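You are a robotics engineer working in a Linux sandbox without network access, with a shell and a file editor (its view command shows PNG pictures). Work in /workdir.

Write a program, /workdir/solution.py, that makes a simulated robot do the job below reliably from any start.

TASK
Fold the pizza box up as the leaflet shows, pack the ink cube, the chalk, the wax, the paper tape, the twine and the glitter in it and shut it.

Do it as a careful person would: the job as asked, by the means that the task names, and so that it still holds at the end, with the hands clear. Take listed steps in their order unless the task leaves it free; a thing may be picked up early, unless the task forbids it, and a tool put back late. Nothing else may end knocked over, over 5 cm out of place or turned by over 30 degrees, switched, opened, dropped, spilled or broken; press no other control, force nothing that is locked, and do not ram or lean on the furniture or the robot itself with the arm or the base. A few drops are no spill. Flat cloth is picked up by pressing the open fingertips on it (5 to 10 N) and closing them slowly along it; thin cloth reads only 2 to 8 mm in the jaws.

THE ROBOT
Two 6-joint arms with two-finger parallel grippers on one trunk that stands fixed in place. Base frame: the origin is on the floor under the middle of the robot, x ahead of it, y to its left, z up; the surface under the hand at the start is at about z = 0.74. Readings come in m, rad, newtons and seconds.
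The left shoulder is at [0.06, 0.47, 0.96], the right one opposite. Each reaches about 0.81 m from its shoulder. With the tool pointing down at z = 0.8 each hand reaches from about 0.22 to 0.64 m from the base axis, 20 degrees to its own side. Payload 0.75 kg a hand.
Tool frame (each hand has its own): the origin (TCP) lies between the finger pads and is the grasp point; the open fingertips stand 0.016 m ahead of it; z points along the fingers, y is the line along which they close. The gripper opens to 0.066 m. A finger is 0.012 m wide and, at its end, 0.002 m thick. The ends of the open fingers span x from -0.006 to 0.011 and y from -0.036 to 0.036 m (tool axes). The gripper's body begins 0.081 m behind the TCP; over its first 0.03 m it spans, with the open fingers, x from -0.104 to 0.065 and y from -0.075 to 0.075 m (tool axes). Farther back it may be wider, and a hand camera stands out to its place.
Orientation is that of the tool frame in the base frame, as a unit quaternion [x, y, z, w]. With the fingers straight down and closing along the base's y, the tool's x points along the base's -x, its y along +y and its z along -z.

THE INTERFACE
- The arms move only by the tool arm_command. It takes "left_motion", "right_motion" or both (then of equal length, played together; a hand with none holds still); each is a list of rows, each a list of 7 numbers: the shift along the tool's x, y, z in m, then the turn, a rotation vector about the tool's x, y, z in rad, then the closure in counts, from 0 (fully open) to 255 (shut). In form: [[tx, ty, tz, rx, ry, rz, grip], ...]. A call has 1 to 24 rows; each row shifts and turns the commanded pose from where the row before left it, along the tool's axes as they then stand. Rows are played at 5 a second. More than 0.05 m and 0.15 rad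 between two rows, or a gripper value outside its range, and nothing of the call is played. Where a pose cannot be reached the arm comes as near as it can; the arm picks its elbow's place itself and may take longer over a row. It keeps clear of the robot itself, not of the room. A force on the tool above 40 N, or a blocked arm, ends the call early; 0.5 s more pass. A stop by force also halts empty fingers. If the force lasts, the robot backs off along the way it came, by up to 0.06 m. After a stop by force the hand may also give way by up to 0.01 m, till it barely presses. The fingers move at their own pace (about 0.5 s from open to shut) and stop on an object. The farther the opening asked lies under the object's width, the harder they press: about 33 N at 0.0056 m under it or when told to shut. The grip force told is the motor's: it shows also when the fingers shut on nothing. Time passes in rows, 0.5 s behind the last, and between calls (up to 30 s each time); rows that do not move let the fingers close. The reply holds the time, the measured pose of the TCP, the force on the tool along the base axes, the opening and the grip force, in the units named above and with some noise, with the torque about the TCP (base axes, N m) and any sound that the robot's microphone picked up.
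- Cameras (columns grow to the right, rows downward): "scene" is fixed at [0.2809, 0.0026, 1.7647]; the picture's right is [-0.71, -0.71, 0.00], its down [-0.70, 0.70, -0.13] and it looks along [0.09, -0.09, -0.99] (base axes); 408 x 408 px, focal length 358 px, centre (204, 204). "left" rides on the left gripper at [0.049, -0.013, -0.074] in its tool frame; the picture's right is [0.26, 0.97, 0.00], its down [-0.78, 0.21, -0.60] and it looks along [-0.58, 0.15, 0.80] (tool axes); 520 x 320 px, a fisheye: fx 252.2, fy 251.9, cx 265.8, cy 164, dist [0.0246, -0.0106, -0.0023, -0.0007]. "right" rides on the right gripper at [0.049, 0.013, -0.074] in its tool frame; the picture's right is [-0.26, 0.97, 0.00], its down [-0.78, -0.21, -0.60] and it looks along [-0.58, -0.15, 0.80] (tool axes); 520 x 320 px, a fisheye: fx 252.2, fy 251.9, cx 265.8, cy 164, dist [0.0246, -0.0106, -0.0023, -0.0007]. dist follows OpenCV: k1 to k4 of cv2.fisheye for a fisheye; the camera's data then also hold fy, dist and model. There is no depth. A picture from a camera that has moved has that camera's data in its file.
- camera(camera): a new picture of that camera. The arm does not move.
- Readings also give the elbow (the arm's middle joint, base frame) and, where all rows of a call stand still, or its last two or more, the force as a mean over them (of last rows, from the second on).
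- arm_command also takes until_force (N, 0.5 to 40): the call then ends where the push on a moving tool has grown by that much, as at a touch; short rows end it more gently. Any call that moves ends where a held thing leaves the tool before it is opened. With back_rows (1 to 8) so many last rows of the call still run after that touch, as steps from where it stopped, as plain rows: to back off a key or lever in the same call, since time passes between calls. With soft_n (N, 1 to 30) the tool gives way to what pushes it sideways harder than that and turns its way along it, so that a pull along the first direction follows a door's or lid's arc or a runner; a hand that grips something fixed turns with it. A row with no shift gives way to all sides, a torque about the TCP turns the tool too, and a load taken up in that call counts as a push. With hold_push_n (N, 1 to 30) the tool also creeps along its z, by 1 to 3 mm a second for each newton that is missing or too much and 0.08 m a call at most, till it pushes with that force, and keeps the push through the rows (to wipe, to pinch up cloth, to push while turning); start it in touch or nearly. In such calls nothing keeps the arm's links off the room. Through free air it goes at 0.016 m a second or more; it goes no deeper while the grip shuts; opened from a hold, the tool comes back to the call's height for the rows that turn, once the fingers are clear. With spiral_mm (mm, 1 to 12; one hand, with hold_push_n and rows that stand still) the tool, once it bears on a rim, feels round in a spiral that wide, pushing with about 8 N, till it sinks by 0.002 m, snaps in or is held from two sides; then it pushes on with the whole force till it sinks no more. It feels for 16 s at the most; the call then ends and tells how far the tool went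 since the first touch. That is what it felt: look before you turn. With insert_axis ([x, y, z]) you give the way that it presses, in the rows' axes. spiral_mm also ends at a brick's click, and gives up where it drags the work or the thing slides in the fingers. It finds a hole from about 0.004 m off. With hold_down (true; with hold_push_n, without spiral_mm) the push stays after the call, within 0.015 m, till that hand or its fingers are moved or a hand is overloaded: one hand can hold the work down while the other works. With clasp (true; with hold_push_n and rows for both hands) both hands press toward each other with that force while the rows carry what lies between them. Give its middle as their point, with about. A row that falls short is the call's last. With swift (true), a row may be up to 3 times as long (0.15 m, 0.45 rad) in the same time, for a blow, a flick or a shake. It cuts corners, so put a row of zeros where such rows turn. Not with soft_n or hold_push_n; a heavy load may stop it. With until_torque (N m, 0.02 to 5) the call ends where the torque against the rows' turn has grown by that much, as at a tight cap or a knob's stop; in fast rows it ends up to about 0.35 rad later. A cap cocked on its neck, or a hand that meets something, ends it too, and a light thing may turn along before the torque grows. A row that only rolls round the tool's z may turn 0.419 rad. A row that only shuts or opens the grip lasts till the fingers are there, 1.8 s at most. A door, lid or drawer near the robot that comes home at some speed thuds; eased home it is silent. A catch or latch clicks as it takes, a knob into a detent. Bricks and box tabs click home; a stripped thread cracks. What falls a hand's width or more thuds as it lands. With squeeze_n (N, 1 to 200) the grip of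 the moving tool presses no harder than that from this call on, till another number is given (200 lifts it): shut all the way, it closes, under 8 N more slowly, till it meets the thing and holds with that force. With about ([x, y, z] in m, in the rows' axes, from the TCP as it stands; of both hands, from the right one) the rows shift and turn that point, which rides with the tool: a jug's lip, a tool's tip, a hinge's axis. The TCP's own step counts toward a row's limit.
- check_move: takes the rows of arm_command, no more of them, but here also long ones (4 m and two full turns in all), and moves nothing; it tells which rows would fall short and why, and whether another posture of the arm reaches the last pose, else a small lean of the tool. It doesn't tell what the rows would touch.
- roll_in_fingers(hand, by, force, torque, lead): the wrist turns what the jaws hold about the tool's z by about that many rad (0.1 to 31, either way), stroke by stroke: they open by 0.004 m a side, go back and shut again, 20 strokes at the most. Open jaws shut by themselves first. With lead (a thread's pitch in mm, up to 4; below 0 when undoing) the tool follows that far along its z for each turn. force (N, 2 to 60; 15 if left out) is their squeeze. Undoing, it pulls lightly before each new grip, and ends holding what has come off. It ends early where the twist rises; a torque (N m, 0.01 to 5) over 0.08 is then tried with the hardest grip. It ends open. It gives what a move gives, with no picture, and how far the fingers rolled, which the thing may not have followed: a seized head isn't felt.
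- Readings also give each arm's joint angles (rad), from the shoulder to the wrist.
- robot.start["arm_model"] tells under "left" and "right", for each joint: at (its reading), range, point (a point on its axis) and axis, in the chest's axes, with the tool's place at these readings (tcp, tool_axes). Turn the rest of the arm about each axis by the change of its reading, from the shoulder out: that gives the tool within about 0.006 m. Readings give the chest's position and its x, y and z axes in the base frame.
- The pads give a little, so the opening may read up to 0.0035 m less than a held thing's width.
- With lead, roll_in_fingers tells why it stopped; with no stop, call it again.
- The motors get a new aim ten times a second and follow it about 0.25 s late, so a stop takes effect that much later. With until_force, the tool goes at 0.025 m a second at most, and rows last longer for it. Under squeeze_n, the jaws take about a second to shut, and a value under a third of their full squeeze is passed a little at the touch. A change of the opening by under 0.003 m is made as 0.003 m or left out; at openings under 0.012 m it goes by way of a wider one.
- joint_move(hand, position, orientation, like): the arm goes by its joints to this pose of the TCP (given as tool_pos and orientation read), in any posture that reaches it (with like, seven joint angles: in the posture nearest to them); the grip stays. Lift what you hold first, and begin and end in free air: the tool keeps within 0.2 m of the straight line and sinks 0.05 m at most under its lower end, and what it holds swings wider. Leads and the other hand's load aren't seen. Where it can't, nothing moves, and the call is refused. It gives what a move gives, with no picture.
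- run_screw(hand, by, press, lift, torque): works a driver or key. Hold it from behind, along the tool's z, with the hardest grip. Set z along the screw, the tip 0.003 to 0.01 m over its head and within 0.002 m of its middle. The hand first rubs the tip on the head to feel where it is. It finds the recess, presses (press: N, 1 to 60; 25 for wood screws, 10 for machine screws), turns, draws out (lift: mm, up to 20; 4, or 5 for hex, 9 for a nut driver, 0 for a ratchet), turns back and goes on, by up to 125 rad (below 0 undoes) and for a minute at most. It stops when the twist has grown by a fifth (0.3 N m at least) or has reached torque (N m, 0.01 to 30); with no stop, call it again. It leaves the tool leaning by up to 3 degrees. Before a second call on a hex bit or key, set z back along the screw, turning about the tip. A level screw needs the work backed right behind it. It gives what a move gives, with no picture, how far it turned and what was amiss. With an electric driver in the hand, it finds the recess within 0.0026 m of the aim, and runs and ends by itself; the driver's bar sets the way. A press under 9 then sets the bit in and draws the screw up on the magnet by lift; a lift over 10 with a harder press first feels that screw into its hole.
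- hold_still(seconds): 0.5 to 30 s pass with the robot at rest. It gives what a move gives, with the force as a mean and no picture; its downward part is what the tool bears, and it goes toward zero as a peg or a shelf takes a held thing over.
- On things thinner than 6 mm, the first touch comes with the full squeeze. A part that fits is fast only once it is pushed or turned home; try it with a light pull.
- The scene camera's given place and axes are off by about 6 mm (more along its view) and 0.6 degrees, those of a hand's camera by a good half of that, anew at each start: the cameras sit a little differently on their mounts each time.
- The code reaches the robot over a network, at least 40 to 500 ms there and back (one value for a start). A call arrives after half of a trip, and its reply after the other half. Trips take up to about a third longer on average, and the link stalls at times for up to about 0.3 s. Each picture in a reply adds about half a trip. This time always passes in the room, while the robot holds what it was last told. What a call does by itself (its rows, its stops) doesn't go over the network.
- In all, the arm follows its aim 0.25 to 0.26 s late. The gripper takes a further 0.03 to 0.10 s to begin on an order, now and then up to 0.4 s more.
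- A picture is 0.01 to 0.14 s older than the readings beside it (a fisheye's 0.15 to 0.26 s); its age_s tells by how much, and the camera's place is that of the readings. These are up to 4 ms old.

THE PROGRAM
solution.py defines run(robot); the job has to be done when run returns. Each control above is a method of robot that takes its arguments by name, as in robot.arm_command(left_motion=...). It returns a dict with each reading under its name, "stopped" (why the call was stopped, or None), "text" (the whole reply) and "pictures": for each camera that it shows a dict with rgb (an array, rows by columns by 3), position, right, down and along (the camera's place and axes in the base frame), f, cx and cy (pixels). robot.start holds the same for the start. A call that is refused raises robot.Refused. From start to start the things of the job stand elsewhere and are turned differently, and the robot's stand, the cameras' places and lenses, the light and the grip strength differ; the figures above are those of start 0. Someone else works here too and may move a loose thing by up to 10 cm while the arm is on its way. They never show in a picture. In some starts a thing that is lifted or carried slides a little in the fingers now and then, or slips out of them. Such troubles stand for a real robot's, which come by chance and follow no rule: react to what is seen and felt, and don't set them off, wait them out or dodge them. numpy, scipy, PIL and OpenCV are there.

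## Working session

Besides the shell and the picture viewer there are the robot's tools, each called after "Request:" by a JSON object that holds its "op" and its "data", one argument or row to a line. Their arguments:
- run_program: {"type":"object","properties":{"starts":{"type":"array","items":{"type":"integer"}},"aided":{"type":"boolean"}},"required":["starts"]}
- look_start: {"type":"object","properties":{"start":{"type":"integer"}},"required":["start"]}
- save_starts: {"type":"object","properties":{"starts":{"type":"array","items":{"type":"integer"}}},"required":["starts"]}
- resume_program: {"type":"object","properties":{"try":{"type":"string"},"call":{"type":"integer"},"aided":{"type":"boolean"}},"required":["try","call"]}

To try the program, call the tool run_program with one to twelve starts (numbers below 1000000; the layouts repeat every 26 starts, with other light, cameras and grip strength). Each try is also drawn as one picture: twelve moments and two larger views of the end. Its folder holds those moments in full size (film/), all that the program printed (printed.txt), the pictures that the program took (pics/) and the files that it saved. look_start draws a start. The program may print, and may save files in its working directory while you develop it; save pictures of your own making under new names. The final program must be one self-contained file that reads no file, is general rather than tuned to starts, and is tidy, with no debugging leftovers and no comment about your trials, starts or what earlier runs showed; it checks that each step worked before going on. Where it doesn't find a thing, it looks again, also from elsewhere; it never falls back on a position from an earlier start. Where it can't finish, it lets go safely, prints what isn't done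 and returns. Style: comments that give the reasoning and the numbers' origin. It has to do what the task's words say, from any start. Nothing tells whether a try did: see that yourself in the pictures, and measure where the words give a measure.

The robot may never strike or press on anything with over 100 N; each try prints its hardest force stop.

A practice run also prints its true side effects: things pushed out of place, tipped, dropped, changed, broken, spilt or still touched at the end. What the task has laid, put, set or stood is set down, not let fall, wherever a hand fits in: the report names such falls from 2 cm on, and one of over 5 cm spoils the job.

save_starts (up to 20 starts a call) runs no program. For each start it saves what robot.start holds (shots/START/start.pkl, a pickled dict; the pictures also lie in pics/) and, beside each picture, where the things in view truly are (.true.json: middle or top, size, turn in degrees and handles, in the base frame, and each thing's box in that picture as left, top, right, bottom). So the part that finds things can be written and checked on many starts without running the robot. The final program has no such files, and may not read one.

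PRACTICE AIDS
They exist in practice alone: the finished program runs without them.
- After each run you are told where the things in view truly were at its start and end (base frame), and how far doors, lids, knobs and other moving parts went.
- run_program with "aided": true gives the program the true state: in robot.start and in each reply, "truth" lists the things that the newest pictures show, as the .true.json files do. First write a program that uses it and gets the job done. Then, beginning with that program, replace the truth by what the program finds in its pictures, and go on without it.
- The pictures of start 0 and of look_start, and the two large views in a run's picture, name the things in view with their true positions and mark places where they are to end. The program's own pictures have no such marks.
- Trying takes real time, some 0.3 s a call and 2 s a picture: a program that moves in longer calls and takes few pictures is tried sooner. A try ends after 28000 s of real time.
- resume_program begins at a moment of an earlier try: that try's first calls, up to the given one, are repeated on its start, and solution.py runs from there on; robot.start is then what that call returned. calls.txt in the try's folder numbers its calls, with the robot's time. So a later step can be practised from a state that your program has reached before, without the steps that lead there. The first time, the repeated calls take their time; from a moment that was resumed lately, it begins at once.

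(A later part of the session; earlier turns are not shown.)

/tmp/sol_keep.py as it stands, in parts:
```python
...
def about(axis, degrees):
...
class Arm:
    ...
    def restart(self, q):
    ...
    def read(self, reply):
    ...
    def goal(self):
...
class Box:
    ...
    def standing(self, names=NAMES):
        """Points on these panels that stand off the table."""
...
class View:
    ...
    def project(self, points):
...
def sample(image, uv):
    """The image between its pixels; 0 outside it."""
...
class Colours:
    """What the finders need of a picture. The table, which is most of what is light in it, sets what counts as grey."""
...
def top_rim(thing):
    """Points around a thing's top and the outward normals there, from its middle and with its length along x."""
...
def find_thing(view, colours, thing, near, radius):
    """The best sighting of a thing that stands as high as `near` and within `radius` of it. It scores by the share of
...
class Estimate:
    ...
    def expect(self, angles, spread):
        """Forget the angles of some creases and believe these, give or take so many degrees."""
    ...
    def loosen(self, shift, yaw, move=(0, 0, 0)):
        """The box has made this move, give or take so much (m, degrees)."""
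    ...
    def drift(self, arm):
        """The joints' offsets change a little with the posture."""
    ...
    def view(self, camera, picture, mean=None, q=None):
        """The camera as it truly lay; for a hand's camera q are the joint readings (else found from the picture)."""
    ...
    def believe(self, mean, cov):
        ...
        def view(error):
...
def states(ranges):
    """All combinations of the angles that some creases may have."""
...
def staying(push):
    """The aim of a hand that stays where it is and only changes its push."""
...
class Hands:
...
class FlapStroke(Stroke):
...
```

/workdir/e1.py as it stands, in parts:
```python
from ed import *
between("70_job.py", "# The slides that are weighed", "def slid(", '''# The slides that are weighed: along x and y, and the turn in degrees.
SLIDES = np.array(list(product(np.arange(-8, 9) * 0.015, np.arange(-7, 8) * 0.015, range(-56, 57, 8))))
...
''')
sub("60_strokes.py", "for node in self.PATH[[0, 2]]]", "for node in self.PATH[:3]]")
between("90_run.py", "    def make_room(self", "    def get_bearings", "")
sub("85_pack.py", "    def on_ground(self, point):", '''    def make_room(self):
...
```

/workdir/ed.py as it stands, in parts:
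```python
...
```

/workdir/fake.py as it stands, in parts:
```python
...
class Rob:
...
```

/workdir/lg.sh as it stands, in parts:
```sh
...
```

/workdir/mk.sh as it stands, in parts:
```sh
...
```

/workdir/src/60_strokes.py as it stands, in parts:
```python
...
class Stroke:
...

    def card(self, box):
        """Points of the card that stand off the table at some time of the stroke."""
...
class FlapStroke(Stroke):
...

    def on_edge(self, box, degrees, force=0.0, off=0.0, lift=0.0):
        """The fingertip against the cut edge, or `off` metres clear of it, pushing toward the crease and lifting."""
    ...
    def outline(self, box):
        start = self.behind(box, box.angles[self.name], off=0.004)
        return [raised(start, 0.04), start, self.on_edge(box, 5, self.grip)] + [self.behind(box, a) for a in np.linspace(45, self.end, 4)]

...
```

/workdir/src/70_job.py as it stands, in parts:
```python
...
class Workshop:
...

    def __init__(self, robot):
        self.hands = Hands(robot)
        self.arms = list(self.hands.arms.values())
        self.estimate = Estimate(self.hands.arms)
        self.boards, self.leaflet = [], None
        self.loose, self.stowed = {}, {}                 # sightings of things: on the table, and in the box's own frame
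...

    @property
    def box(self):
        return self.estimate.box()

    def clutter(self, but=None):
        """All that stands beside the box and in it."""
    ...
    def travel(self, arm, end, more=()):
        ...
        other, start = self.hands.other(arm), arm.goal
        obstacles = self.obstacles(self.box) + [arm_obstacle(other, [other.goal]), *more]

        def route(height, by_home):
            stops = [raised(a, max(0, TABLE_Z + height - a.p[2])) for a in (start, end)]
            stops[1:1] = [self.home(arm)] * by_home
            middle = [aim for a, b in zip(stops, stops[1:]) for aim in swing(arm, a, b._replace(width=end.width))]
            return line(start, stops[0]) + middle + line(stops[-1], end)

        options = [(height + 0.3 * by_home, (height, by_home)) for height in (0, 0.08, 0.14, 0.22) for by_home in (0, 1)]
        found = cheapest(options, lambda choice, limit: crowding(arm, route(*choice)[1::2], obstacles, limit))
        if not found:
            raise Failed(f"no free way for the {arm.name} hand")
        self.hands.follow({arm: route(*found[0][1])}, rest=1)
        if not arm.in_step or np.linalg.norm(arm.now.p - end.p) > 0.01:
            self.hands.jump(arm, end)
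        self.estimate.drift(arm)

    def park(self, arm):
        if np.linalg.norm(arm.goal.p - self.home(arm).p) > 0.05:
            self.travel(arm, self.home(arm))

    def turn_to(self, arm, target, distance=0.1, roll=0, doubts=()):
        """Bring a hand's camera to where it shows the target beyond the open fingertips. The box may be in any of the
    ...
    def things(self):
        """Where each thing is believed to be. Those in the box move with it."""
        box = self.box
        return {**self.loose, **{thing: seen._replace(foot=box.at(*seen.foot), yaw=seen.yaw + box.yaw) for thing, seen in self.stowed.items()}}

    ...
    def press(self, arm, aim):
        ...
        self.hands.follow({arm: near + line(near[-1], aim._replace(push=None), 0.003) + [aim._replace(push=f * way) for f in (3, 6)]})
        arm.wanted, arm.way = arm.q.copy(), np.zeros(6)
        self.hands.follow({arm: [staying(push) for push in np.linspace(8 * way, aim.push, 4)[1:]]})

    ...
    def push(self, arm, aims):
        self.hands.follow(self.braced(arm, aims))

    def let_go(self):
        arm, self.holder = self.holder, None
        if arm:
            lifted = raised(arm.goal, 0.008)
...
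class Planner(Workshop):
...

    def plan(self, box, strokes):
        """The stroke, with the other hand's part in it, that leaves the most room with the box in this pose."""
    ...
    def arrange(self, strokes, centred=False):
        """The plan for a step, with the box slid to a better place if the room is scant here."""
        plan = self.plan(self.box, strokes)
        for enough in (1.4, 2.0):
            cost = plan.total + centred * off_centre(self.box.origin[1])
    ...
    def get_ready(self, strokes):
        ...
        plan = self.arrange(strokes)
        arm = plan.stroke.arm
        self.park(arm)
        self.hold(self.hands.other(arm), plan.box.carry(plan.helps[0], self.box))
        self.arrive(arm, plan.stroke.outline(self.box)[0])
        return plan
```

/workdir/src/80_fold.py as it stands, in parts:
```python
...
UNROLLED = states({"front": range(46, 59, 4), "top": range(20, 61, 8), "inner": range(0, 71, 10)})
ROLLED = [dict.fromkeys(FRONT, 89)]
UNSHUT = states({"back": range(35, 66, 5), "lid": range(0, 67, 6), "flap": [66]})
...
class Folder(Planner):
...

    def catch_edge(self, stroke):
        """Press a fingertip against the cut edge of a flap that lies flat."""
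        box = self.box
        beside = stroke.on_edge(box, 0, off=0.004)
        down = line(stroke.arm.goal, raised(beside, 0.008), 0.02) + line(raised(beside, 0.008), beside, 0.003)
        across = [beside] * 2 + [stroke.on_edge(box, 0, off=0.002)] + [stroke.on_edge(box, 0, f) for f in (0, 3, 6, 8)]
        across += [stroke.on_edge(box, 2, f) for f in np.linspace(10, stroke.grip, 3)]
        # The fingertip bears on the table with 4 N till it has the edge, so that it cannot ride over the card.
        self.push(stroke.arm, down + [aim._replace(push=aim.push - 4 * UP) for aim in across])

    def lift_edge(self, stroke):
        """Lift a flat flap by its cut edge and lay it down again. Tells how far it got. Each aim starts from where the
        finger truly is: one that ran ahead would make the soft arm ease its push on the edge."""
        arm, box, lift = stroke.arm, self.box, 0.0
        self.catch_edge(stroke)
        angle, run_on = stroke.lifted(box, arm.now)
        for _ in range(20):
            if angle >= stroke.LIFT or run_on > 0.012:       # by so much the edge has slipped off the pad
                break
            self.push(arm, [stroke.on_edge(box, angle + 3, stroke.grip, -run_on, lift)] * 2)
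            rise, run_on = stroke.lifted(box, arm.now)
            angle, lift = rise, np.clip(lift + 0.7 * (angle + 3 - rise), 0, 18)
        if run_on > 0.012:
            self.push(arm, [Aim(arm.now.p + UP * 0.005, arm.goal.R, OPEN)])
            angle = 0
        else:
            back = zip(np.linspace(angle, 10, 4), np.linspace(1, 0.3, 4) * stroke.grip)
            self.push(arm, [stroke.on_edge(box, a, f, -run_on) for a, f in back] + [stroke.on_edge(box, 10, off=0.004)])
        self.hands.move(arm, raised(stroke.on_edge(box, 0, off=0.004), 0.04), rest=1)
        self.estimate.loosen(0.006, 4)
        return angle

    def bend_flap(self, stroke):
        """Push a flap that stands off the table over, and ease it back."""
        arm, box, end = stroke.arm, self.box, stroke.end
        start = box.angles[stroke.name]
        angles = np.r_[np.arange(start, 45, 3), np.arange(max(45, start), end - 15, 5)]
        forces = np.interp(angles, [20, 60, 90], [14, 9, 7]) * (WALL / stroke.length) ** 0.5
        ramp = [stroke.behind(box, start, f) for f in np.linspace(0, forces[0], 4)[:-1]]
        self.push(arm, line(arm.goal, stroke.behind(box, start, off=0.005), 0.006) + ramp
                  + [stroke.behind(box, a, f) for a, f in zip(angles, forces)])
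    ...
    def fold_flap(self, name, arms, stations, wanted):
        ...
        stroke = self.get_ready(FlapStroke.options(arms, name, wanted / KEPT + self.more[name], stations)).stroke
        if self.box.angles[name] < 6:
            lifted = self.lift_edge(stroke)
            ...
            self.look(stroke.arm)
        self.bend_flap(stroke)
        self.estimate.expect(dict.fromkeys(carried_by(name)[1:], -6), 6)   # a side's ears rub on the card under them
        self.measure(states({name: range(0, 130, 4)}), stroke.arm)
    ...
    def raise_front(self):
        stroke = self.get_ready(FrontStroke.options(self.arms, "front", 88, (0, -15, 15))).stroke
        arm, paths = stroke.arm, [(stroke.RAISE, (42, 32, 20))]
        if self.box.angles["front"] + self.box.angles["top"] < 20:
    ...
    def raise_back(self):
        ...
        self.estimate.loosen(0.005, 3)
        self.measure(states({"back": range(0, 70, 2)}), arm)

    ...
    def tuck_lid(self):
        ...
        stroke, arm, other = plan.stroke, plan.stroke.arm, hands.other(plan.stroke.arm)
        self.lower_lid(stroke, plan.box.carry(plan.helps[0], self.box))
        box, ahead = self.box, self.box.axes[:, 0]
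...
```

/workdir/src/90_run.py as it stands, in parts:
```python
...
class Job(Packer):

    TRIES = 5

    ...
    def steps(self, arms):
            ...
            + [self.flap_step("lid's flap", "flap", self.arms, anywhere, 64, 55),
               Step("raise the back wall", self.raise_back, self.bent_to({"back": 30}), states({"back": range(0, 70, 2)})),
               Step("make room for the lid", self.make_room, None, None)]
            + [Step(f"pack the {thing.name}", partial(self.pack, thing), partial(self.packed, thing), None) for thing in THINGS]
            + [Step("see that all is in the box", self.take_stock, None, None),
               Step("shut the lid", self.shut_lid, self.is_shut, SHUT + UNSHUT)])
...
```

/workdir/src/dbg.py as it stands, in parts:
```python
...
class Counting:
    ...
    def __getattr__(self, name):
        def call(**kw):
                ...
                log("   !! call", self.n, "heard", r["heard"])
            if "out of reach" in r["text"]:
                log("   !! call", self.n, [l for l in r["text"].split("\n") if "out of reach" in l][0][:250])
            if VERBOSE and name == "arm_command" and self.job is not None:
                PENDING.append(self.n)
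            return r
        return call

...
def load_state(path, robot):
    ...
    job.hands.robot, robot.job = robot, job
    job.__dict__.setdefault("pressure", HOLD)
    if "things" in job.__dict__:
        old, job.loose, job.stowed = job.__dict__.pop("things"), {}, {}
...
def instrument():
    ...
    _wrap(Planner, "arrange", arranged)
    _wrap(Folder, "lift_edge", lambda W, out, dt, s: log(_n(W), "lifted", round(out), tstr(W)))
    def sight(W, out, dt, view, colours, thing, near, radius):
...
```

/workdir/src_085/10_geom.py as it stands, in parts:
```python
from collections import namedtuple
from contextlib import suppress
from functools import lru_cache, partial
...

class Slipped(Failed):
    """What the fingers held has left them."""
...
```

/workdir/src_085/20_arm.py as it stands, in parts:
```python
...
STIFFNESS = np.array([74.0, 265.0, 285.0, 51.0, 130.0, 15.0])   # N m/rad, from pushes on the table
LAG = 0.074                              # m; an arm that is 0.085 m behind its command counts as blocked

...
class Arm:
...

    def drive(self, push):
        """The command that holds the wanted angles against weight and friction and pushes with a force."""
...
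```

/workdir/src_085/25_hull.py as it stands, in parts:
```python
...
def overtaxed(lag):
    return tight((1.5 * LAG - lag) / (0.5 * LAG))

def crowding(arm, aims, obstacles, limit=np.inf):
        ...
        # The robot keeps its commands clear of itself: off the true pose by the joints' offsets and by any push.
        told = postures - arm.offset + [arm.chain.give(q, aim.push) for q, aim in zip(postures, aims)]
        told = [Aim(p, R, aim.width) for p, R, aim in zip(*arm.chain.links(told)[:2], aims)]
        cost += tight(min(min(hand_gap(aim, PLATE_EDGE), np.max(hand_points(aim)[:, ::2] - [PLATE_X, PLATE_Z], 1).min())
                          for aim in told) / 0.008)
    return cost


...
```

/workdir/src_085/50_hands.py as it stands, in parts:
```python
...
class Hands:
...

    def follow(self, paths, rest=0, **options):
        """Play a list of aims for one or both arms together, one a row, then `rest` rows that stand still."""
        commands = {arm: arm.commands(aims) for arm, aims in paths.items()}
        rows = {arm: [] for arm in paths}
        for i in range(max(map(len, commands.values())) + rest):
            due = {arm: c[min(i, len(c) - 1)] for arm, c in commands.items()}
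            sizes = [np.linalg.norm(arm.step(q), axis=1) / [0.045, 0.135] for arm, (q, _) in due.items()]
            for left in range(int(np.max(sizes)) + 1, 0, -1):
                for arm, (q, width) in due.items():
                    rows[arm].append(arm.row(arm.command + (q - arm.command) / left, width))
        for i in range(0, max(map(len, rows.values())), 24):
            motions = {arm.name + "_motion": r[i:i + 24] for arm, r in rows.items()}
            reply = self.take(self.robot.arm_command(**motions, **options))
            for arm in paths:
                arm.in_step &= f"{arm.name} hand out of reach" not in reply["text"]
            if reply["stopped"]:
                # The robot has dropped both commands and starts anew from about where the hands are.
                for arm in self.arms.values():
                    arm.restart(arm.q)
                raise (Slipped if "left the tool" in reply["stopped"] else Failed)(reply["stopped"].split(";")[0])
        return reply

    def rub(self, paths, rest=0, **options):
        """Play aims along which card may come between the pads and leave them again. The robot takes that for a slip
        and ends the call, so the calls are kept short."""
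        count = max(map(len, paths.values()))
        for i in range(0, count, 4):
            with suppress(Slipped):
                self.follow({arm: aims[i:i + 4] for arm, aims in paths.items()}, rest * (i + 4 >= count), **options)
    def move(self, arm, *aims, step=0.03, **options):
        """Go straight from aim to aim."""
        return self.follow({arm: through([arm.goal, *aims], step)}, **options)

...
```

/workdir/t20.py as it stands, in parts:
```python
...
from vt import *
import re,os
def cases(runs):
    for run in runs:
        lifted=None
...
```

```bash
cd /workdir; python3 - <<'E'
from ed import *
sub("dbg.py",'''            if "out of reach" in r["text"]:
                log("   !! call", self.n, [l for l in r["text"].split("\\n") if "out of reach" in l][0][:250])
''','''            for l in r["text"].split("\\n"):
                if name != "camera" and l and not l.startswith(("left_", "right_", "t:", "chest", "left joints", "right joints", "stops so far", "stopped", "heard", "truth")):
                    log("   !! call", self.n, "text:", l[:250])
''')
E
ls runs/086_start3/at03*; cat > ex/q2.py <<'E'


def run(robot):
    job = resume_job(robot, "/workdir/runs/086_start3/at0376.pkl")
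    cam, pic, known, truth, mean, cov = pickle.load(open("/workdir/runs/086_start3/cam0395.pkl", "rb"))
    H, E = job.hands, job.estimate
    E.believe(mean, cov)
    E.believe(*E.fit(cam, pic, Colours(pic), 30)[:2])
    H.take(robot.start)
    for arm in job.arms:
        arm.restart(arm.q)
    H.left.width, H.right.width = 0.0, OPEN
    job.holder, job.pressure = H.left, HOLD
    H.follow({H.left: [staying(-f * UP) for f in (8, 15, 22, 28)]})
    stroke = FlapStroke(H.right, "flap", 112, 0, 30, 1)
    with suppress(Failed):
        job.lift_edge(stroke)
E
./mk.sh ex/q2.py
```

```text
runs/086_start3/at0313.pkl
runs/086_start3/at0376.pkl
```

Request:
{"op": "resume_program", "data": {
  "try": "086_start3",
  "call": 398,
  "aided": true
}}

```text
start 3: the program ran to its end; ended at 905 s after 7 calls; force stops 0; side effects: none; picture: runs/089_start3/film.png
truly, at the start (base frame, m): pizza box middle [0.345, -0.082, 0.741], turned -96.0 degrees; ink cube middle [0.398, 0.275, 0.757], turned -148.0 degrees; pizza box inside top [0.347, -0.082, 0.743], turned -96.0 degrees; chalk middle [0.444, 0.215, 0.757], turned -143.0 degrees; wax middle [0.49, 0.155, 0.757], turned -138.0 degrees; paper tape middle [0.49, -0.285, 0.757], turned 105.0 degrees; twine middle [0.42, -0.311, 0.757], turned 110.0 degrees; glitter middle [0.349, -0.337, 0.757], turned 115.0 degrees; second narrow board middle [0.42, -0.311, 0.744], turned 110.0 degrees; pizza box right lid wing middle [0.509, -0.195, 0.741], turned to 0.0 degrees (shut 90.0, open 0.0); pizza box right back ear middle [0.422, -0.196, 0.741], turned to 0.0 degrees (shut 90.0, open 0.0); pizza box right side middle [0.334, -0.187, 0.741], turned to 0.0 degrees (shut 90.0, open 0.0); pizza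 box left front ear middle [0.266, 0.033, 0.741], turned to 0.0 degrees (shut 90.0, open 0.0); pizza box lid middle [0.516, -0.099, 0.741], turned to 0.0 degrees (shut 90.0, open 0.0); pizza box back wall middle [0.433, -0.091, 0.741], turned to -0.0 degrees (shut 90.0, open 0.0); pizza box left side middle [0.356, 0.024, 0.741], turned to 0.0 degrees (shut 90.0, open 0.0)
truly, at the end (base frame, m): pizza box middle [0.29, -0.041, 0.741], turned -103.0 degrees; ink cube middle [0.398, 0.275, 0.757], turned -148.0 degrees; pizza box inside top [0.292, -0.041, 0.743], turned -103.0 degrees; chalk middle [0.444, 0.215, 0.757], turned -143.0 degrees; wax middle [0.49, 0.155, 0.757], turned -138.0 degrees; twine middle [0.42, -0.311, 0.757], turned 110.0 degrees; glitter middle [0.349, -0.337, 0.757], turned 115.0 degrees; pizza box lid flap middle [0.535, -0.097, 0.745], turned to 2.5 degrees (shut 90.0, open 0.0); pizza box back wall middle [0.377, -0.061, 0.741], turned to -0.0 degrees (shut 90.0, open 0.0); pizza box lid middle [0.458, -0.079, 0.743], turned to 1.3 degrees (shut 90.0, open 0.0); pizza box left back ear middle [0.37, 0.007, 0.761], turned to 85.0 degrees (shut 90.0, open 0.0); pizza box right back ear middle [0.342, -0.119, 0.761], turned to 84.5 degrees (shut 90.0, open 0.0); pizza box left lid wing middle [0.478, -0.002, 0.757], turned to 97.0 degrees (shut 90.0, open 0.0); pizza box right lid wing middle [0.442, -0.158, 0.757], turned to 96.5 degrees (shut 90.0, open 0.0); pizza box left side middle [0.309, 0.044, 0.761], turned to 89.7 degrees (shut 90.0, open 0.0); pizza box right side middle [0.271, -0.125, 0.761], turned to 89.7 degrees (shut 90.0, open 0.0)
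truly, parts that move: pizza box right lid wing turns from 90 (shut) to 0 (open) degrees: 0 at the start, 0 to 96.5 on the way, 96.5 at the end; pizza box right back ear turns from 90 (shut) to 0 (open) degrees: 0 at the start, 0 to 84.5 on the way, 84.5 at the end; pizza box right side turns from 90 (shut) to 0 (open) degrees: 0 at the start, 0 to 89.7 on the way, 89.7 at the end; pizza box left front ear turns from 90 (shut) to 0 (open) degrees: 0 at the start, 0 to 0 on the way, 0 at the end; pizza box lid turns from 90 (shut) to 0 (open) degrees: 0 at the start, 0 to 1.3 on the way, 1.3 at the end; pizza box back wall turns from 90 (shut) to 0 (open) degrees: -0 at the start, -0.2 to -0 on the way, -0 at the end; pizza box left side turns from 90 (shut) to 0 (open) degrees: 0 at the start, 0 to 89.7 on the way, 89.7 at the end; pizza box lid flap turns from 90 (shut) to 0 (open) degrees: 1.1 at the start, 1 to 4.9 on the way, 2.5 at the end
```

```bash
cd /workdir; ./lg.sh 089_start3 | cut -c1-220 | head -24
```

```text
 [377] run l [120 -3 7] lag [-0 -0 -1] F [4 -4 25] o 0 | w+=97 w-=96 [-1.3 -1.1 1.6]
 [378] catch_edge r [231 4 6] lag [-4 -0 -1] F [28 1 -1] o 66 l [120 -2 7] lag [-0 0 -1] F [-12 -1 32] o 0 | w+=97 w-=96 [-1.3 -1.1 1.6]
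 [379] lift_edge r [231 4 6] lag [-1 -1 -0] F [32 5 -7] o 66 l [119 -2 6] lag [-1 0 -1] F [-9 -3 30] o 0 | w+=97 w-=96 [-0.3 -2.1 1.6]
 [380] lift_edge r [231 4 7] lag [0 -0 -0] F [30 1 -6] o 66 l [119 -2 6] lag [-1 0 -1] F [-12 1 30] o 0 | w+=97 w-=96 [-0.3 -2.1 1.6]
 [381] lift_edge r [230 4 7] lag [-0 -0 0] F [26 -1 -8] o 66 l [119 -2 6] lag [-1 0 -1] F [-7 -5 28] o 0 | flap=2 w+=97 w-=96 [-0.3 -2.1 1.6]
 [382] lift_edge r [230 4 9] lag [-0 -0 1] F [23 -2 -8] o 66 l [119 -2 6] lag [-1 0 -1] F [-7 -4 28] o 0 | flap=5 w+=97 w-=96 [-0.3 -2.1 1.6]
 !! call 383 arm_command stopped: stopped in row 2 (right hand): the arm was blocked (hand on something outside); the commanded pose is now the measured one
```

```bash
cd /workdir; cp -r src src_086; python3 - <<'E'
from ed import *
sub("10_geom.py","from collections import namedtuple\n","import re\nfrom collections import Counter, namedtuple\n")
sub("10_geom.py",'''class Slipped(Failed):''','''class FellShort(Failed):
    """The robot would not take a hand all the way."""


class Slipped(Failed):''')
sub("20_arm.py","LAG = 0.074                              # m; an arm that is 0.085 m behind its command counts as blocked",
 "LAG = 0.067                              # m; from about 0.075 m behind its command an arm counts as blocked")
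sub("20_arm.py",'''    def drive(self, push):''','''    def set_out(self, aim):
        """Take the next aim as a step from this one, so that the friction is made up for in that direction."""
        self.wanted, self.way = self.solve([aim])[0][0] - self.offset, np.zeros(6)

    def drive(self, push):''')
sub("25_hull.py","return tight((1.5 * LAG - lag) / (0.5 * LAG))","return tight((1.6 * LAG - lag) / (0.7 * LAG))")
between("25_hull.py","        told = postures - arm.offset","    return cost\n",'''        told = postures - arm.offset + [arm.chain.give(q, aim.push) for q, aim in zip(postures, aims)]
        told = np.vstack([np.linspace(a, b, int(np.abs(b - a).max() / 0.15) + 1, endpoint=False) for a, b in zip(told, told[1:])] + [told[-1]])
        told = [Aim(p, R, max(aim.width for aim in aims)) for p, R in zip(*arm.chain.links(told)[:2])]
        cost += tight(min(min(hand_gap(aim, PLATE_EDGE), np.max(hand_points(aim)[:, ::2] - [PLATE_X, PLATE_Z], 1).min())
                          for aim in told) / 0.008)
''')
between("50_hands.py","    def follow(self, paths","    def rub(",'''    def follow(self, paths, rest=0, **options):
        """Play a list of aims for one or both arms together, one a row, then `rest` rows that stand still."""
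        commands = {arm: arm.commands(aims) for arm, aims in paths.items()}
        rows = []
        for i in range(max(map(len, commands.values())) + rest):
            due = {arm: c[min(i, len(c) - 1)] for arm, c in commands.items()}
            sizes = [np.linalg.norm(arm.step(q), axis=1) / [0.045, 0.135] for arm, (q, _) in due.items()]
            for left in range(int(np.max(sizes)) + 1, 0, -1):
                rows.append({arm: (arm.row(arm.command + (q - arm.command) / left, width), arm.command) for arm, (q, width) in due.items()})
        for i in range(0, len(rows), 24):
            motions = {arm.name + "_motion": [row[arm][0] for row in rows[i:i + 24]] for arm in paths}
            reply = self.take(self.robot.arm_command(**motions, **options))
            if reply["stopped"]:
                self.start_anew()
                raise (Slipped if "left the tool" in reply["stopped"] else Failed)(reply["stopped"].split(";")[0])
            short = re.search(r"(\\w+ hand) out of reach.*?row (\\d+)", reply["text"])
            if short:                                # that row was the last one played
                for arm, (_, command) in rows[i + int(short[2]) - 1].items():
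                    arm.set_out(arm.now)
                    arm.command, arm.in_step = command, False
                raise FellShort(f"the {short[1]} fell short")

    def start_anew(self):
        """After a stop the robot has dropped both commands, and goes on from about where the hands are."""
        for arm in self.arms.values():
            arm.restart(arm.q)

''')
sub("50_hands.py","return self.follow({arm: through(","self.follow({arm: through(")
sub("70_job.py","        arm.wanted, arm.way = arm.q.copy(), np.zeros(6)\n","        arm.set_out(arm.now)\n")
sub("70_job.py",'''        self.hands.follow(self.braced(arm, aims))
''','''        self.hands.follow(self.braced(arm, aims))
        if self.holder.force[2] < 10:                    # the robot has let both hands go slack without a word
            self.hands.start_anew()
            raise Failed("the hands have lost their hold")
''')
between("70_job.py","        obstacles = self.obstacles(self.box) + [arm_obstacle(other","        self.estimate.drift(arm)\n",'''        obstacles = self.obstacles(self.box) + [arm_obstacle(other, [other.goal]), *more]
        wide_berth = obstacles + [Obstacle(self.box.standing(), 0.03, -0.03)]

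        def crossing(height, by_home):
            stops = [raised(a, max(0, TABLE_Z + height - a.p[2])) for a in (start, end)]
            stops[1:1] = [self.home(arm)] * by_home
            return stops[:1] + [aim for a, b in zip(stops, stops[1:]) for aim in swing(arm, a, b._replace(width=end.width))]

        def cost(way, limit):
            total = max(crowding(arm, line(a, b, 0.02)[-1:0:-1] or [b], obstacles, limit) for a, b in ((start, way[0]), (way[-1], end)))
            return total + crowding(arm, through(way, 0.012), wide_berth, limit - total)

        found = cheapest([(height / 2 + 0.3 * by_home, crossing(height, by_home))
                          for height in (0, 0.08, 0.13, 0.18, 0.23) for by_home in (0, 1)], cost)
        if not found:
            raise Failed(f"no free way for the {arm.name} hand")
        way = found[0][1]
        with suppress(FellShort):
            self.hands.follow({arm: line(start, way[0]) + way[1:] + line(way[-1], end)}, rest=1)
        if not arm.in_step or np.linalg.norm(arm.now.p - end.p) > 0.01:
            self.hands.jump(arm, end)
''')
E
grep -n "reply\b" src/[5-9]*.py | grep -v "50_hands" | head; cat fake.py | head -60
```

```text
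from lay import *
class Rob:
    class Refused(Exception): pass
    def __init__(s,start): s.start=start; s.n=0; s.rows=0
    def arm_command(s,**k):
        s.n+=1; m=[v for n,v in k.items() if n.endswith('_motion')]
        assert len({len(x) for x in m})==1 and 1<=len(m[0])<=24
        for x in m:
            x=np.array(x); assert (np.linalg.norm(x[:,:3],axis=1)<0.05).all() and (np.linalg.norm(x[:,3:6],axis=1)<0.15).all()
        s.rows+=len(m[0]); return {"stopped":None,"text":""}
    def joint_move(s,**k): s.n+=1; return {}
    def hold_still(s,**k): s.n+=1; return {}
AFTER={"side":84,"front ear":86,"back ear":86,"wing":95,"flap":63,"back":43}
class Fake(Job):
    def __init__(s,robot):
        super().__init__(Rob(robot.start)); H=s.hands; s.size=0.003
        def take(r):
            for a in s.arms: a.q=a.wanted.copy(); a.opening=max(a.width,s.size)
            H.heard="click"
            return r
        H.take=take
    def look(s,arm,sought=None,reach=0):
        s.hands.robot.n+=1
        if sought:
            k=list(sought[0])
            if sought is RAISED: s.estimate.expect(dict(front=49,top=23,inner=3),1)
            elif k==FRONT: s.estimate.expect(dict.fromkeys(k,90),1)
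            elif k[:2]==["back","lid"]: s.estimate.expect(dict.fromkeys(k,90),1)
            else: s.estimate.expect({k[0]:AFTER[k[0].strip("+-")]},1)
        return True
    def watch(s,*a): s.hands.robot.n+=1; return False
    def survey(s,*a):
        for a in s.arms: s.park(a)
    def glance(s,arm): return None,None
    def sight(s,v,c,thing,near,r):
        if r==0.05: s.note(thing,Sighting(1,near,s.box.yaw))
        return True
    def slide(s,move):
        super().slide(move); b=s.box; s.log+=" [%.0f %.0f %.0f%s]"%(b.origin[0]*1000,b.origin[1]*1000,b.yaw," b%d"%(move.bow*1000) if move.bow else "")
    def arrange(s,st,**k):
        p=super().arrange(st,**k); s.log+=" %s%s%.1f"%(short(p.stroke.name),p.stroke.arm.name[0].upper(),p.total); return p
    def pick(s,thing,e):
        s.size=e.grasp.width-0.009; super().pick(thing,e); s.size=0.003
        s.log+=" %s%s%s/%d"%(thing.name[:2],e.arm.name[0].upper(),SLOTS.index(e.slot),np.degrees(np.arccos(-e.grasp.R[2,2]))+.5)
    TRIES=1
if __name__=="__main__":
  for i in map(int,sys.argv[1:]):
    W=shop(i,Fake); W.log="%2d [%.0f %.0f %.0f]"%(i,*W.box.origin[:2]*1000,W.box.yaw); t0=time.time()
    left=W.do()
    print(W.log,"| left",len(left),"calls",W.hands.robot.n,"rows",W.hands.robot.rows,"%.0fs"%(time.time()-t0),flush=True)
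```

```bash
cd /workdir; python3 - <<'E'
from ed import *
sub("70_job.py","line(a, b, 0.02)[-1:0:-1] or [b], obstacles","line(a, b, 0.02), obstacles")
sub("70_job.py","Obstacle(self.box.standing(), 0.03, -0.03)","Obstacle(self.box.standing(), 0.03)")
between("80_fold.py","    def catch_edge(","    def bend_flap(",'''    def catch_edge(self, stroke):
        """Press a fingertip against the cut edge of a flap that lies flat. Gives the flap's angle that the height of
        the fingertip suggests while that is on the table."""
        arm, box = stroke.arm, self.box
        beside = stroke.on_edge(box, 0, off=0.004)
        down = line(arm.goal, raised(beside, 0.008), 0.02) + line(raised(beside, 0.008), beside, 0.003)
        across = [beside] * 2 + [stroke.on_edge(box, 0, off=0.002)] + [stroke.on_edge(box, 0, f) for f in (0, 3, 6, 8)]
        across += [stroke.on_edge(box, 2, f) for f in np.linspace(10, stroke.grip(0), 3)]
        # The fingertip bears on the table with 4 N till it has the edge, so that it cannot ride over the card.
        across = [aim._replace(push=aim.push - 4 * UP) for aim in across]
        self.push(arm, down + across[:5])
        level, _ = stroke.lifted(box, arm.now)
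        self.push(arm, across[5:])
        return np.clip(level, -5, 5)

    def lift_edge(self, stroke):
        """Lift a flat flap by its cut edge and lay it down again. Each aim starts from where the finger truly is: one
        that ran ahead would make the soft arm ease its push on the edge. Tells how far the flap followed the finger,
        and whether it then got away: the edge can slip off the pad, and the flap can flip up."""
        arm, box, lift, lost = stroke.arm, self.box, 0.0, False
        level = self.catch_edge(stroke)
        angle, run_on = stroke.lifted(box, arm.now)
        for _ in range(24):
            arm.set_out(stroke.on_edge(box, angle - 6, off=-run_on))
            self.push(arm, [stroke.on_edge(box, angle + 3, stroke.grip(angle - level), -run_on, lift)] * 2)
            rise, further = stroke.lifted(box, arm.now)
            lost = abs(further - run_on) > 0.006 or rise > angle + 12
            if lost:
                break
            angle, run_on, lift = rise, further, np.clip(lift + 0.7 * (angle + 3 - rise), 0, 18)
            if angle - level >= stroke.LIFT:
                break
        if lost:
            self.push(arm, [Aim(arm.now.p + UP * 0.005, arm.goal.R, OPEN)])
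            self.hands.move(arm, raised(arm.goal, max(0.005, TABLE_Z + 0.05 - arm.goal.p[2])))
        else:
            back = zip(np.linspace(angle, 10, 4), np.linspace(1, 0.3, 4) * stroke.grip(angle))
            self.push(arm, [stroke.on_edge(box, a, f, -run_on) for a, f in back] + [stroke.on_edge(box, 10, off=0.004)])
        self.hands.move(arm, raised(stroke.on_edge(box, 0, off=0.004), 0.04 + 0.01 * lost), rest=1)
        self.estimate.loosen(0.006, 4)
        return angle - level, lost

''')
between("80_fold.py","        if self.box.angles[name] < 6:","        self.bend_flap(stroke)\n",'''        if self.box.angles[name] < 13:                   # from above, smaller angles look much like none
            lifted, lost = self.lift_edge(stroke)
            self.estimate.expect({name: 0.6 * max(0, lifted - 11)}, 2)     # the first 11 degrees are elastic
            self.look(stroke.arm, states({name: range(0, 46, 3)}) if lost else ())
            if lifted < 17 and self.box.angles[name] < 13:
                raise Failed("its edge slipped off the finger")
''')
between("80_fold.py","        arm, paths = stroke.arm, [(stroke.RAISE","        box = self.box\n        for path",'''        arm, angles = stroke.arm, self.box.angles
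        paths = [(stroke.BREAK, (2, 28, 7))] * int(angles["front"] < 15) + [(stroke.RAISE, (42, 32, 20))]
        if angles["front"] + angles["top"] < 20:
            lifted, _ = self.lift_edge(stroke)
            if lifted < 17:                              # at about 23 the wall top's crease gives way
                raise Failed("its edge slipped off the finger")
            self.estimate.expect({"front": 1, "top": 15}, 4)
            self.look(arm)
''')
between("60_strokes.py","    @property\n    def grip(self):","    def on_edge(",'''    def grip(self, degrees):
        """The push (N) on the cut edge that friction needs. A shorter flap is the stiffer lever, and the higher it
        stands the more of the push lifts it."""
        return 18 * (WALL / self.length) ** 0.4 * np.interp(degrees, [10, 22], [1, 0.7])

''')
sub("60_strokes.py","self.on_edge(box, 5, self.grip)","self.on_edge(box, 5, self.grip(5))",2)
# retries
sub("60_strokes.py",'''    def card(self, box):''','''    @property
    def manner(self):
        return type(self), self.name, self.arm.name, self.sideways, self.flip

    def card(self, box):''')
sub("70_job.py",'''    def plan(self, box, strokes):''','''    def __init__(self, robot):
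        super().__init__(robot)
        self.tried = Counter()                           # how often each manner of stroke has been begun

    def plan(self, box, strokes):''')
sub("70_job.py",'''        plan = self.plan(self.box, strokes)
        for enough in''','''        for stroke in strokes:                           # what has failed is best tried in another way
            stroke.price += 0.3 * self.tried[stroke.manner]
        plan = self.plan(self.box, strokes)
        for enough in''')
sub("70_job.py",'''        arm = plan.stroke.arm
        self.park(arm)
''','''        arm = plan.stroke.arm
        self.tried[plan.stroke.manner] += 1
        self.park(arm)
''')
sub("80_fold.py",'''        self.lower_lid(stroke, plan''','''        self.tried[stroke.manner] += 1
        self.lower_lid(stroke, plan''')
sub("80_fold.py",'''ROLLED = [''','''OPENED = states({"back": range(0, 70, 2)})
ROLLED = [''')
sub("80_fold.py",'''self.measure(states({"back": range(0, 70, 2)}), arm)''','''self.measure(OPENED, arm)''')
sub("90_run.py",'''states({"back": range(0, 70, 2)})),''','''OPENED),''')
sub("90_run.py",'''self.make_room, None, None)''','''self.make_room, None, OPENED)''')
sub("90_run.py",'''partial(self.packed, thing), None)''','''partial(self.packed, thing), OPENED)''')
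sub("90_run.py",'''self.take_stock, None, None)''','''self.take_stock, None, OPENED)''')
sub("90_run.py","TRIES = 5","TRIES = 6")
sub("dbg.py",'"lifted", round(out),','"lifted", round(out[0]), "LOST" * int(out[1]),')
sub("dbg.py",'''    job.__dict__.setdefault("pressure", HOLD)
''','''    job.__dict__.setdefault("pressure", HOLD); job.__dict__.setdefault("tried", Counter())
''')
E
sed -i 's/a.opening=max(a.width,s.size)/a.opening=max(a.width,s.size); a.force=UP*28/' fake.py
export OMP_NUM_THREADS=1 OPENBLAS_NUM_THREADS=1; cat > t21.py <<'E'
from vt import *
ims=[]
for a in sys.argv[1:]:
    run,n=a.split(':'); E,cam,pic,known,truth=load(run,int(n))
    v=E.view(cam,pic); t=known['wax']; u=v.project(np.array([t[0],t[1],t[2]+0.009])).round().astype(int)
    im=cv2.copyMakeBorder(pic['rgb'][...,::-1],70,70,70,70,0)[u[1]:u[1]+140,u[0]:u[0]+140]
    C=Colours(pic); tint=np.log(C.rgb[...,::2]/C.rgb[...,1:2])
    pts=np.array([t[0],t[1],t[2]+0.009])+(top_rim(THINGS[2])[0][::4]*0.82)@about(UP,t[3]+90).T
    print(a,sample(np.float32(tint),v.project(pts)).round(2).tolist(), sample(C.light,v.project(pts)).round(), np.percentile(C.light,90).round())
    ims.append(cv2.resize(im,None,fx=2.5,fy=2.5,interpolation=cv2.INTER_CUBIC))
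cv2.imwrite('v/a.png',np.hstack(ims))
E
./seg.sh 086_start23 514 530 | grep sight | cut -c1-140; python3 t21.py 086_start3:566 086_start23:516 086_start23:518 086_start3:570
```

```text
[516] sight wax False 0.69 [538 172 748] 102 local [182 198 8] err [1 0] -78 0
[519] sight wax True 0.79 [540 171 748] 102 local [185 197 8] err [3 -1] -78 0
[522] sight wax False 0.79 [540 171 748] 102 local [185 197 8] err [3 -1] -78 0
[525] sight wax True 0.77 [540 171 748] 104 local [184 197 8] err [3 -1] -78 0
[528] sight wax False 0.77 [540 171 748] 104 local [184 197 8] err [3 -1] -78 0
086_start3:566 [[0.3799999952316284, 0.10000000149011612], [0.3799999952316284, 0.10000000149011612], [-0.029999999329447746, 0.029999999329447746], [0.4099999964237213, 0.019999999552965164], [0.41999998688697815, 0.009999999776482582], [0.019999999552965164, -0.0]] [101. 109. 246. 117. 102. 194.] 234.0
086_start23:516 [[0.23000000417232513, -0.12999999523162842], [0.20999999344348907, -0.11999999731779099], [0.009999999776482582, -0.0], [0.17000000178813934, -0.20000000298023224], [0.20000000298023224, -0.20000000298023224], [0.019999999552965164, 0.009999999776482582]] [124. 138. 255. 216. 196. 254.] 259.0Traceback (most recent call last):
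  File "/workdir/t21.py", line 4, in <module>
    run,n=a.split(':'); E,cam,pic,known,truth=load(run,int(n))
                                              ~~~~^^^^^^^^^^^^
  File "/workdir/vt.py", line 3, in load
    cam,pic,known,truth,mean,cov=pickle.load(open(f'runs/{run}/cam{n:04d}.pkl','rb'))
                                             ~~~~^^^^^^^^^^^^^^^^^^^^^^^^^^^^^^^^^^^
FileNotFoundError: [Errno 2] No such file or directory: 'runs/086_start23/cam0518.pkl'
```

View /workdir/v/a.png

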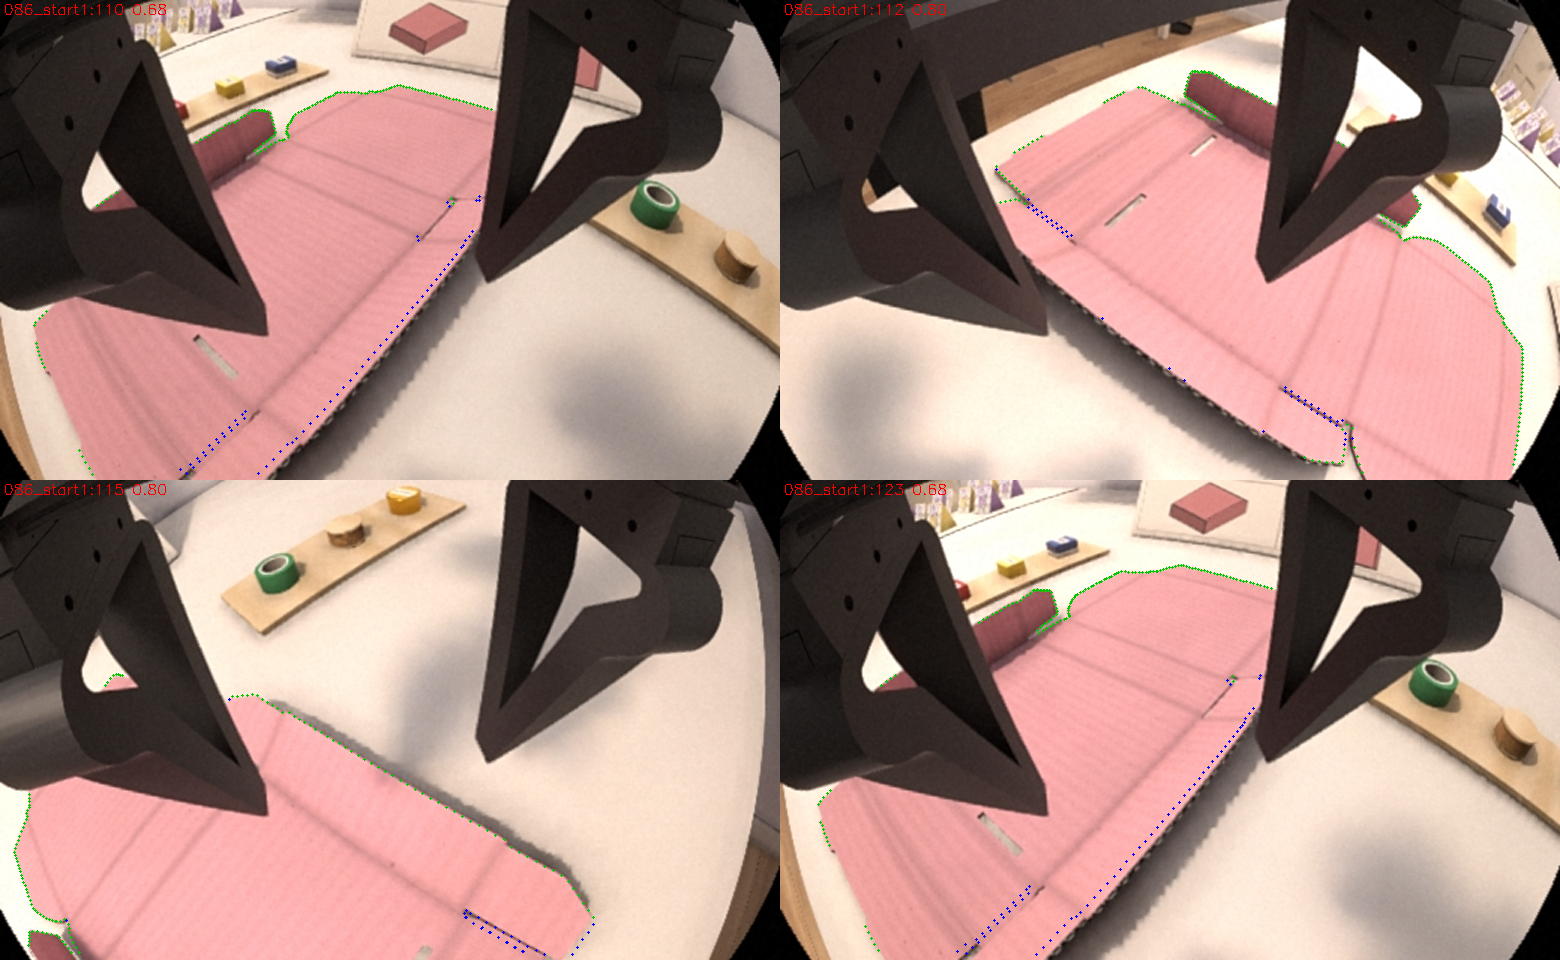

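```bash
cd /workdir; export OMP_NUM_THREADS=1 OPENBLAS_NUM_THREADS=1; sed -i 's/t\[3\]+90/t[3]/; s/.round(2).tolist()/.astype(float).round(2).tolist()/' t21.py; ./seg.sh 086_start3 564 574 | grep sight | cut -c1-140; python3 t21.py 086_start3:566 086_start23:516 086_start23:519 086_start3:570
```

```text
[566] sight wax False 0.00 [288 -2 743] 42 local [-21 -0 3] err [-0 -2] -105 0
[570] sight wax True 0.76 [387 69 740] 69 local [57 93 0] err [99 69] -105 0
086_start3:566 [[0.64, -0.0], [0.72, 0.0], [0.97, 0.07], [0.33, 0.01], [-0.01, 0.06], [0.01, 0.02]] [139. 115.  85. 180. 244. 239.] 234.0
086_start23:516 [[0.69, 0.01], [0.0, -0.0], [0.55, 0.02], [0.57, -0.03], [0.12, -0.0], [0.45, -0.12]] [162. 256. 154. 139. 228. 158.] 259.0
086_start23:519 [[0.96, 0.05], [0.05, -0.02], [0.92, 0.08], [0.88, 0.02], [0.94, 0.0], [0.96, -0.08]] [105. 245. 106. 110. 108.  86.] 259.0
086_start3:570 [[0.66, 0.04], [0.74, 0.07], [0.55, 0.06], [0.89, 0.08], [0.13, 0.06], [0.79, 0.04]] [127. 123. 127. 111. 204. 120.] 217.0
```

View /workdir/v/a.png

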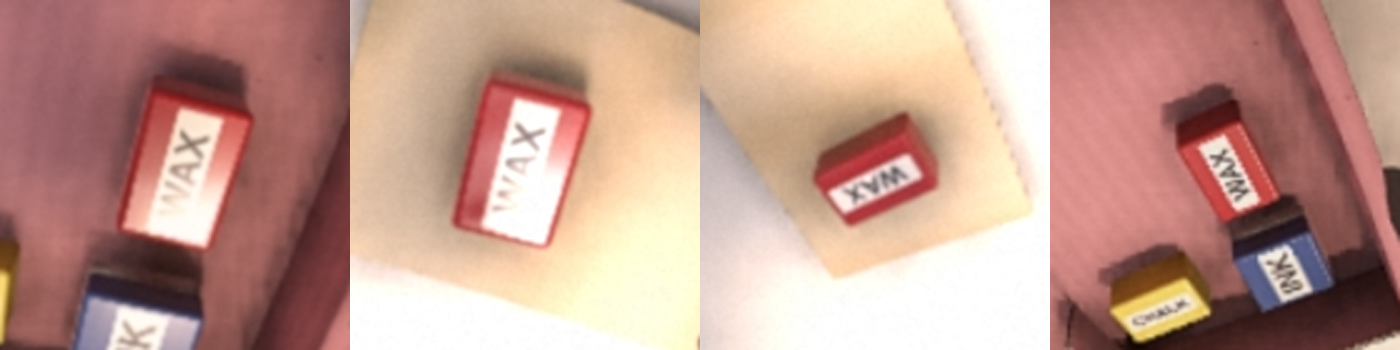

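```bash
cd /workdir; export OMP_NUM_THREADS=1 OPENBLAS_NUM_THREADS=1; cat > t22.py <<'E'
# true and false sightings in the hand pictures of the packing; usage: t22.py part
from vt import *
import re,os
part=int(sys.argv[1]); cases=[]
for d in sorted(glob.glob('runs/086_start*')+glob.glob('runs/07[7-9]_start*')):
    ns=sorted({int(m.group(1)) for m in re.finditer(r"\[(\d+)\] sight",open(d+'/log.txt').read())}) if os.path.exists(d+'/log.txt') else []
    if d.endswith('086_start23'): ns=ns[:12]
    if d.endswith('086_start3'): ns=ns[:24]
    cases+=[(os.path.basename(d),n) for n in ns if os.path.exists(f'{d}/cam{n:04d}.pkl')]
good={t.name:[] for t in THINGS}; bad={t.name:[] for t in THINGS}
for run,n in cases[part::2]:
    try: E,cam,pic,known,truth=load(run,n)
    except Exception as e: continue
    C=Colours(pic); v=E.view(cam,pic)
    ray=v.axes[:,2]; mid=v.position+ray*(0.743-v.position[2])/ray[2]
    for t in THINGS:
        k=known.get(t.name)
        if k is None: continue
        foot=np.array([k[0],k[1],k[2]-t.height/2000])
        vis=t.name in truth and (sample(C.free,v.project(foot+UP*0.018+top_rim(t)[0]))>0.9).mean()>0.95 and np.linalg.norm(foot-v.position)<0.3
        s=find_thing(v,C,t,foot if vis else mid,0.16)
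        if np.linalg.norm(s.foot[:2]-foot[:2])<0.014:
            if vis: good[t.name].append((round(float(s.score),2),run[2:3]+run[9:],n))
        else:
            bad[t.name].append((round(float(s.score),2),run[2:3]+run[9:],n))
            if vis: good[t.name].append((0,run[2:3]+run[9:],n))
pickle.dump((good,bad),open(f'/tmp/t22_{part}.pkl','wb'))
E
cat > t22.sh <<'E'
python3 t22.py 0 & python3 t22.py 1; wait
python3 - <<'F'
import pickle,numpy as np
a,b=[pickle.load(open(f'/tmp/t22_{i}.pkl','rb')) for i in (0,1)]
for k in a[0]:
    g=sorted(a[0][k]+b[0][k]); f=sorted(a[1][k]+b[1][k])[::-1]
    print(k,len(g),'true pct 5/20/50',np.percentile([x[0] for x in g],[5,20,50]).round(2),'worst',*['%.2f@%s:%d'%x for x in g[:4]],'| false',*['%.2f@%s:%d'%x for x in f[:3]])
F
E
time bash t22.sh
```

```text
ink cube 17 true pct 5/20/50 [0.36 0.72 0.82] worst 0.26@63:525 0.38@63:521 0.43@63:517 0.72@623:511 | false 0.36@62:507 0.29@63:554 0.28@615:499
chalk 24 true pct 5/20/50 [0.3  0.72 0.77] worst 0.21@63:525 0.27@63:521 0.50@623:509 0.53@623:511 | false 0.35@615:540 0.34@63:638 0.33@60:465
wax 41 true pct 5/20/50 [0.   0.64 0.78] worst 0.00@615:514 0.00@623:516 0.00@623:522 0.00@623:528 | false 0.80@63:566 0.79@63:648 0.79@63:539
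paper tape 3 true pct 5/20/50 [0.92 0.92 0.92] worst 0.92@62:542 0.92@62:552 0.93@60:507 | false 0.65@62:495 0.61@615:499 0.00@63:648
twine 13 true pct 5/20/50 [0.44 0.76 0.88] worst 0.00@63:614 0.74@60:520 0.75@63:590 0.78@615:516 | false 0.76@63:602 0.71@615:487 0.69@63:614
glitter 12 true pct 5/20/50 [0.   0.   0.71] worst 0.00@615:544 0.00@62:582 0.00@63:648 0.00@63:650 | false 0.76@62:582 0.76@62:539 0.76@615:544
real	1m8.325s
user	2m11.568s
sys	0m0.551s
```

```bash
cd /workdir; export OMP_NUM_THREADS=1 OPENBLAS_NUM_THREADS=1; cat > t23.py <<'E'
# crops of sightings: thing@run:n ; t = at the true place
from vt import *
ims=[]
for a in sys.argv[1:]:
    nm,rest=a.split('@'); r,n=rest.split(':'); true=n.endswith('t'); n=int(n.strip('t'))
    run=[os.path.basename(d) for os in [__import__('os')] for d in glob.glob(f'runs/0[78]{r[0]}_start{r[1:]}') if os.path.exists(f'{d}/cam{n:04d}.pkl')][-1]
    E,cam,pic,known,truth=load(run,n); t=[x for x in THINGS if x.name.startswith(nm)][0]
    C=Colours(pic); v=E.view(cam,pic); k=known[t.name]; foot=np.array([k[0],k[1],k[2]-t.height/2000])
    ray=v.axes[:,2]; mid=v.position+ray*(0.743-v.position[2])/ray[2]
    vis=t.name in truth and (sample(C.free,v.project(foot+UP*0.018+top_rim(t)[0]))>0.9).mean()>0.95 and np.linalg.norm(foot-v.position)<0.3
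    s=find_thing(v,C,t,foot if vis else mid,0.012 if true else 0.16)
    rim=v.project(s.foot+UP*t.height*MM+top_rim(t)[0]@about(UP,s.yaw).T); u=np.clip(rim.mean(0).round().astype(int),0,[519,319])
    im=cv2.copyMakeBorder(pic['rgb'][...,::-1],55,55,55,55,0)[u[1]:u[1]+110,u[0]:u[0]+110]
    im=cv2.resize(im,None,fx=2,fy=2,interpolation=cv2.INTER_CUBIC)
    for p in rim: cv2.circle(im,tuple(((p-u+55.5)*2).astype(int)),1,(0,200,0),-1)
    cv2.putText(im,'%s %.2f'%(a,s.score),(2,12),0,0.42,(255,0,0),1); ims.append(im)
while len(ims)%6: ims.append(ims[0]*0)
cv2.imwrite('v/a.png',np.vstack([np.hstack(ims[i:i+6]) for i in range(0,len(ims),6)]))
E
python3 t23.py wax@63:566 wax@63:648 wax@63:539 paper@62:495 twine@63:602 twine@615:487 glit@62:582 glit@62:539 glit@615:544 glit@62:582t glit@615:544t glit@63:648t ink@63:525t ink@63:517t chalk@63:525t chalk@623:509t wax@615:514t twine@63:614t
```

```text
(no output)
```

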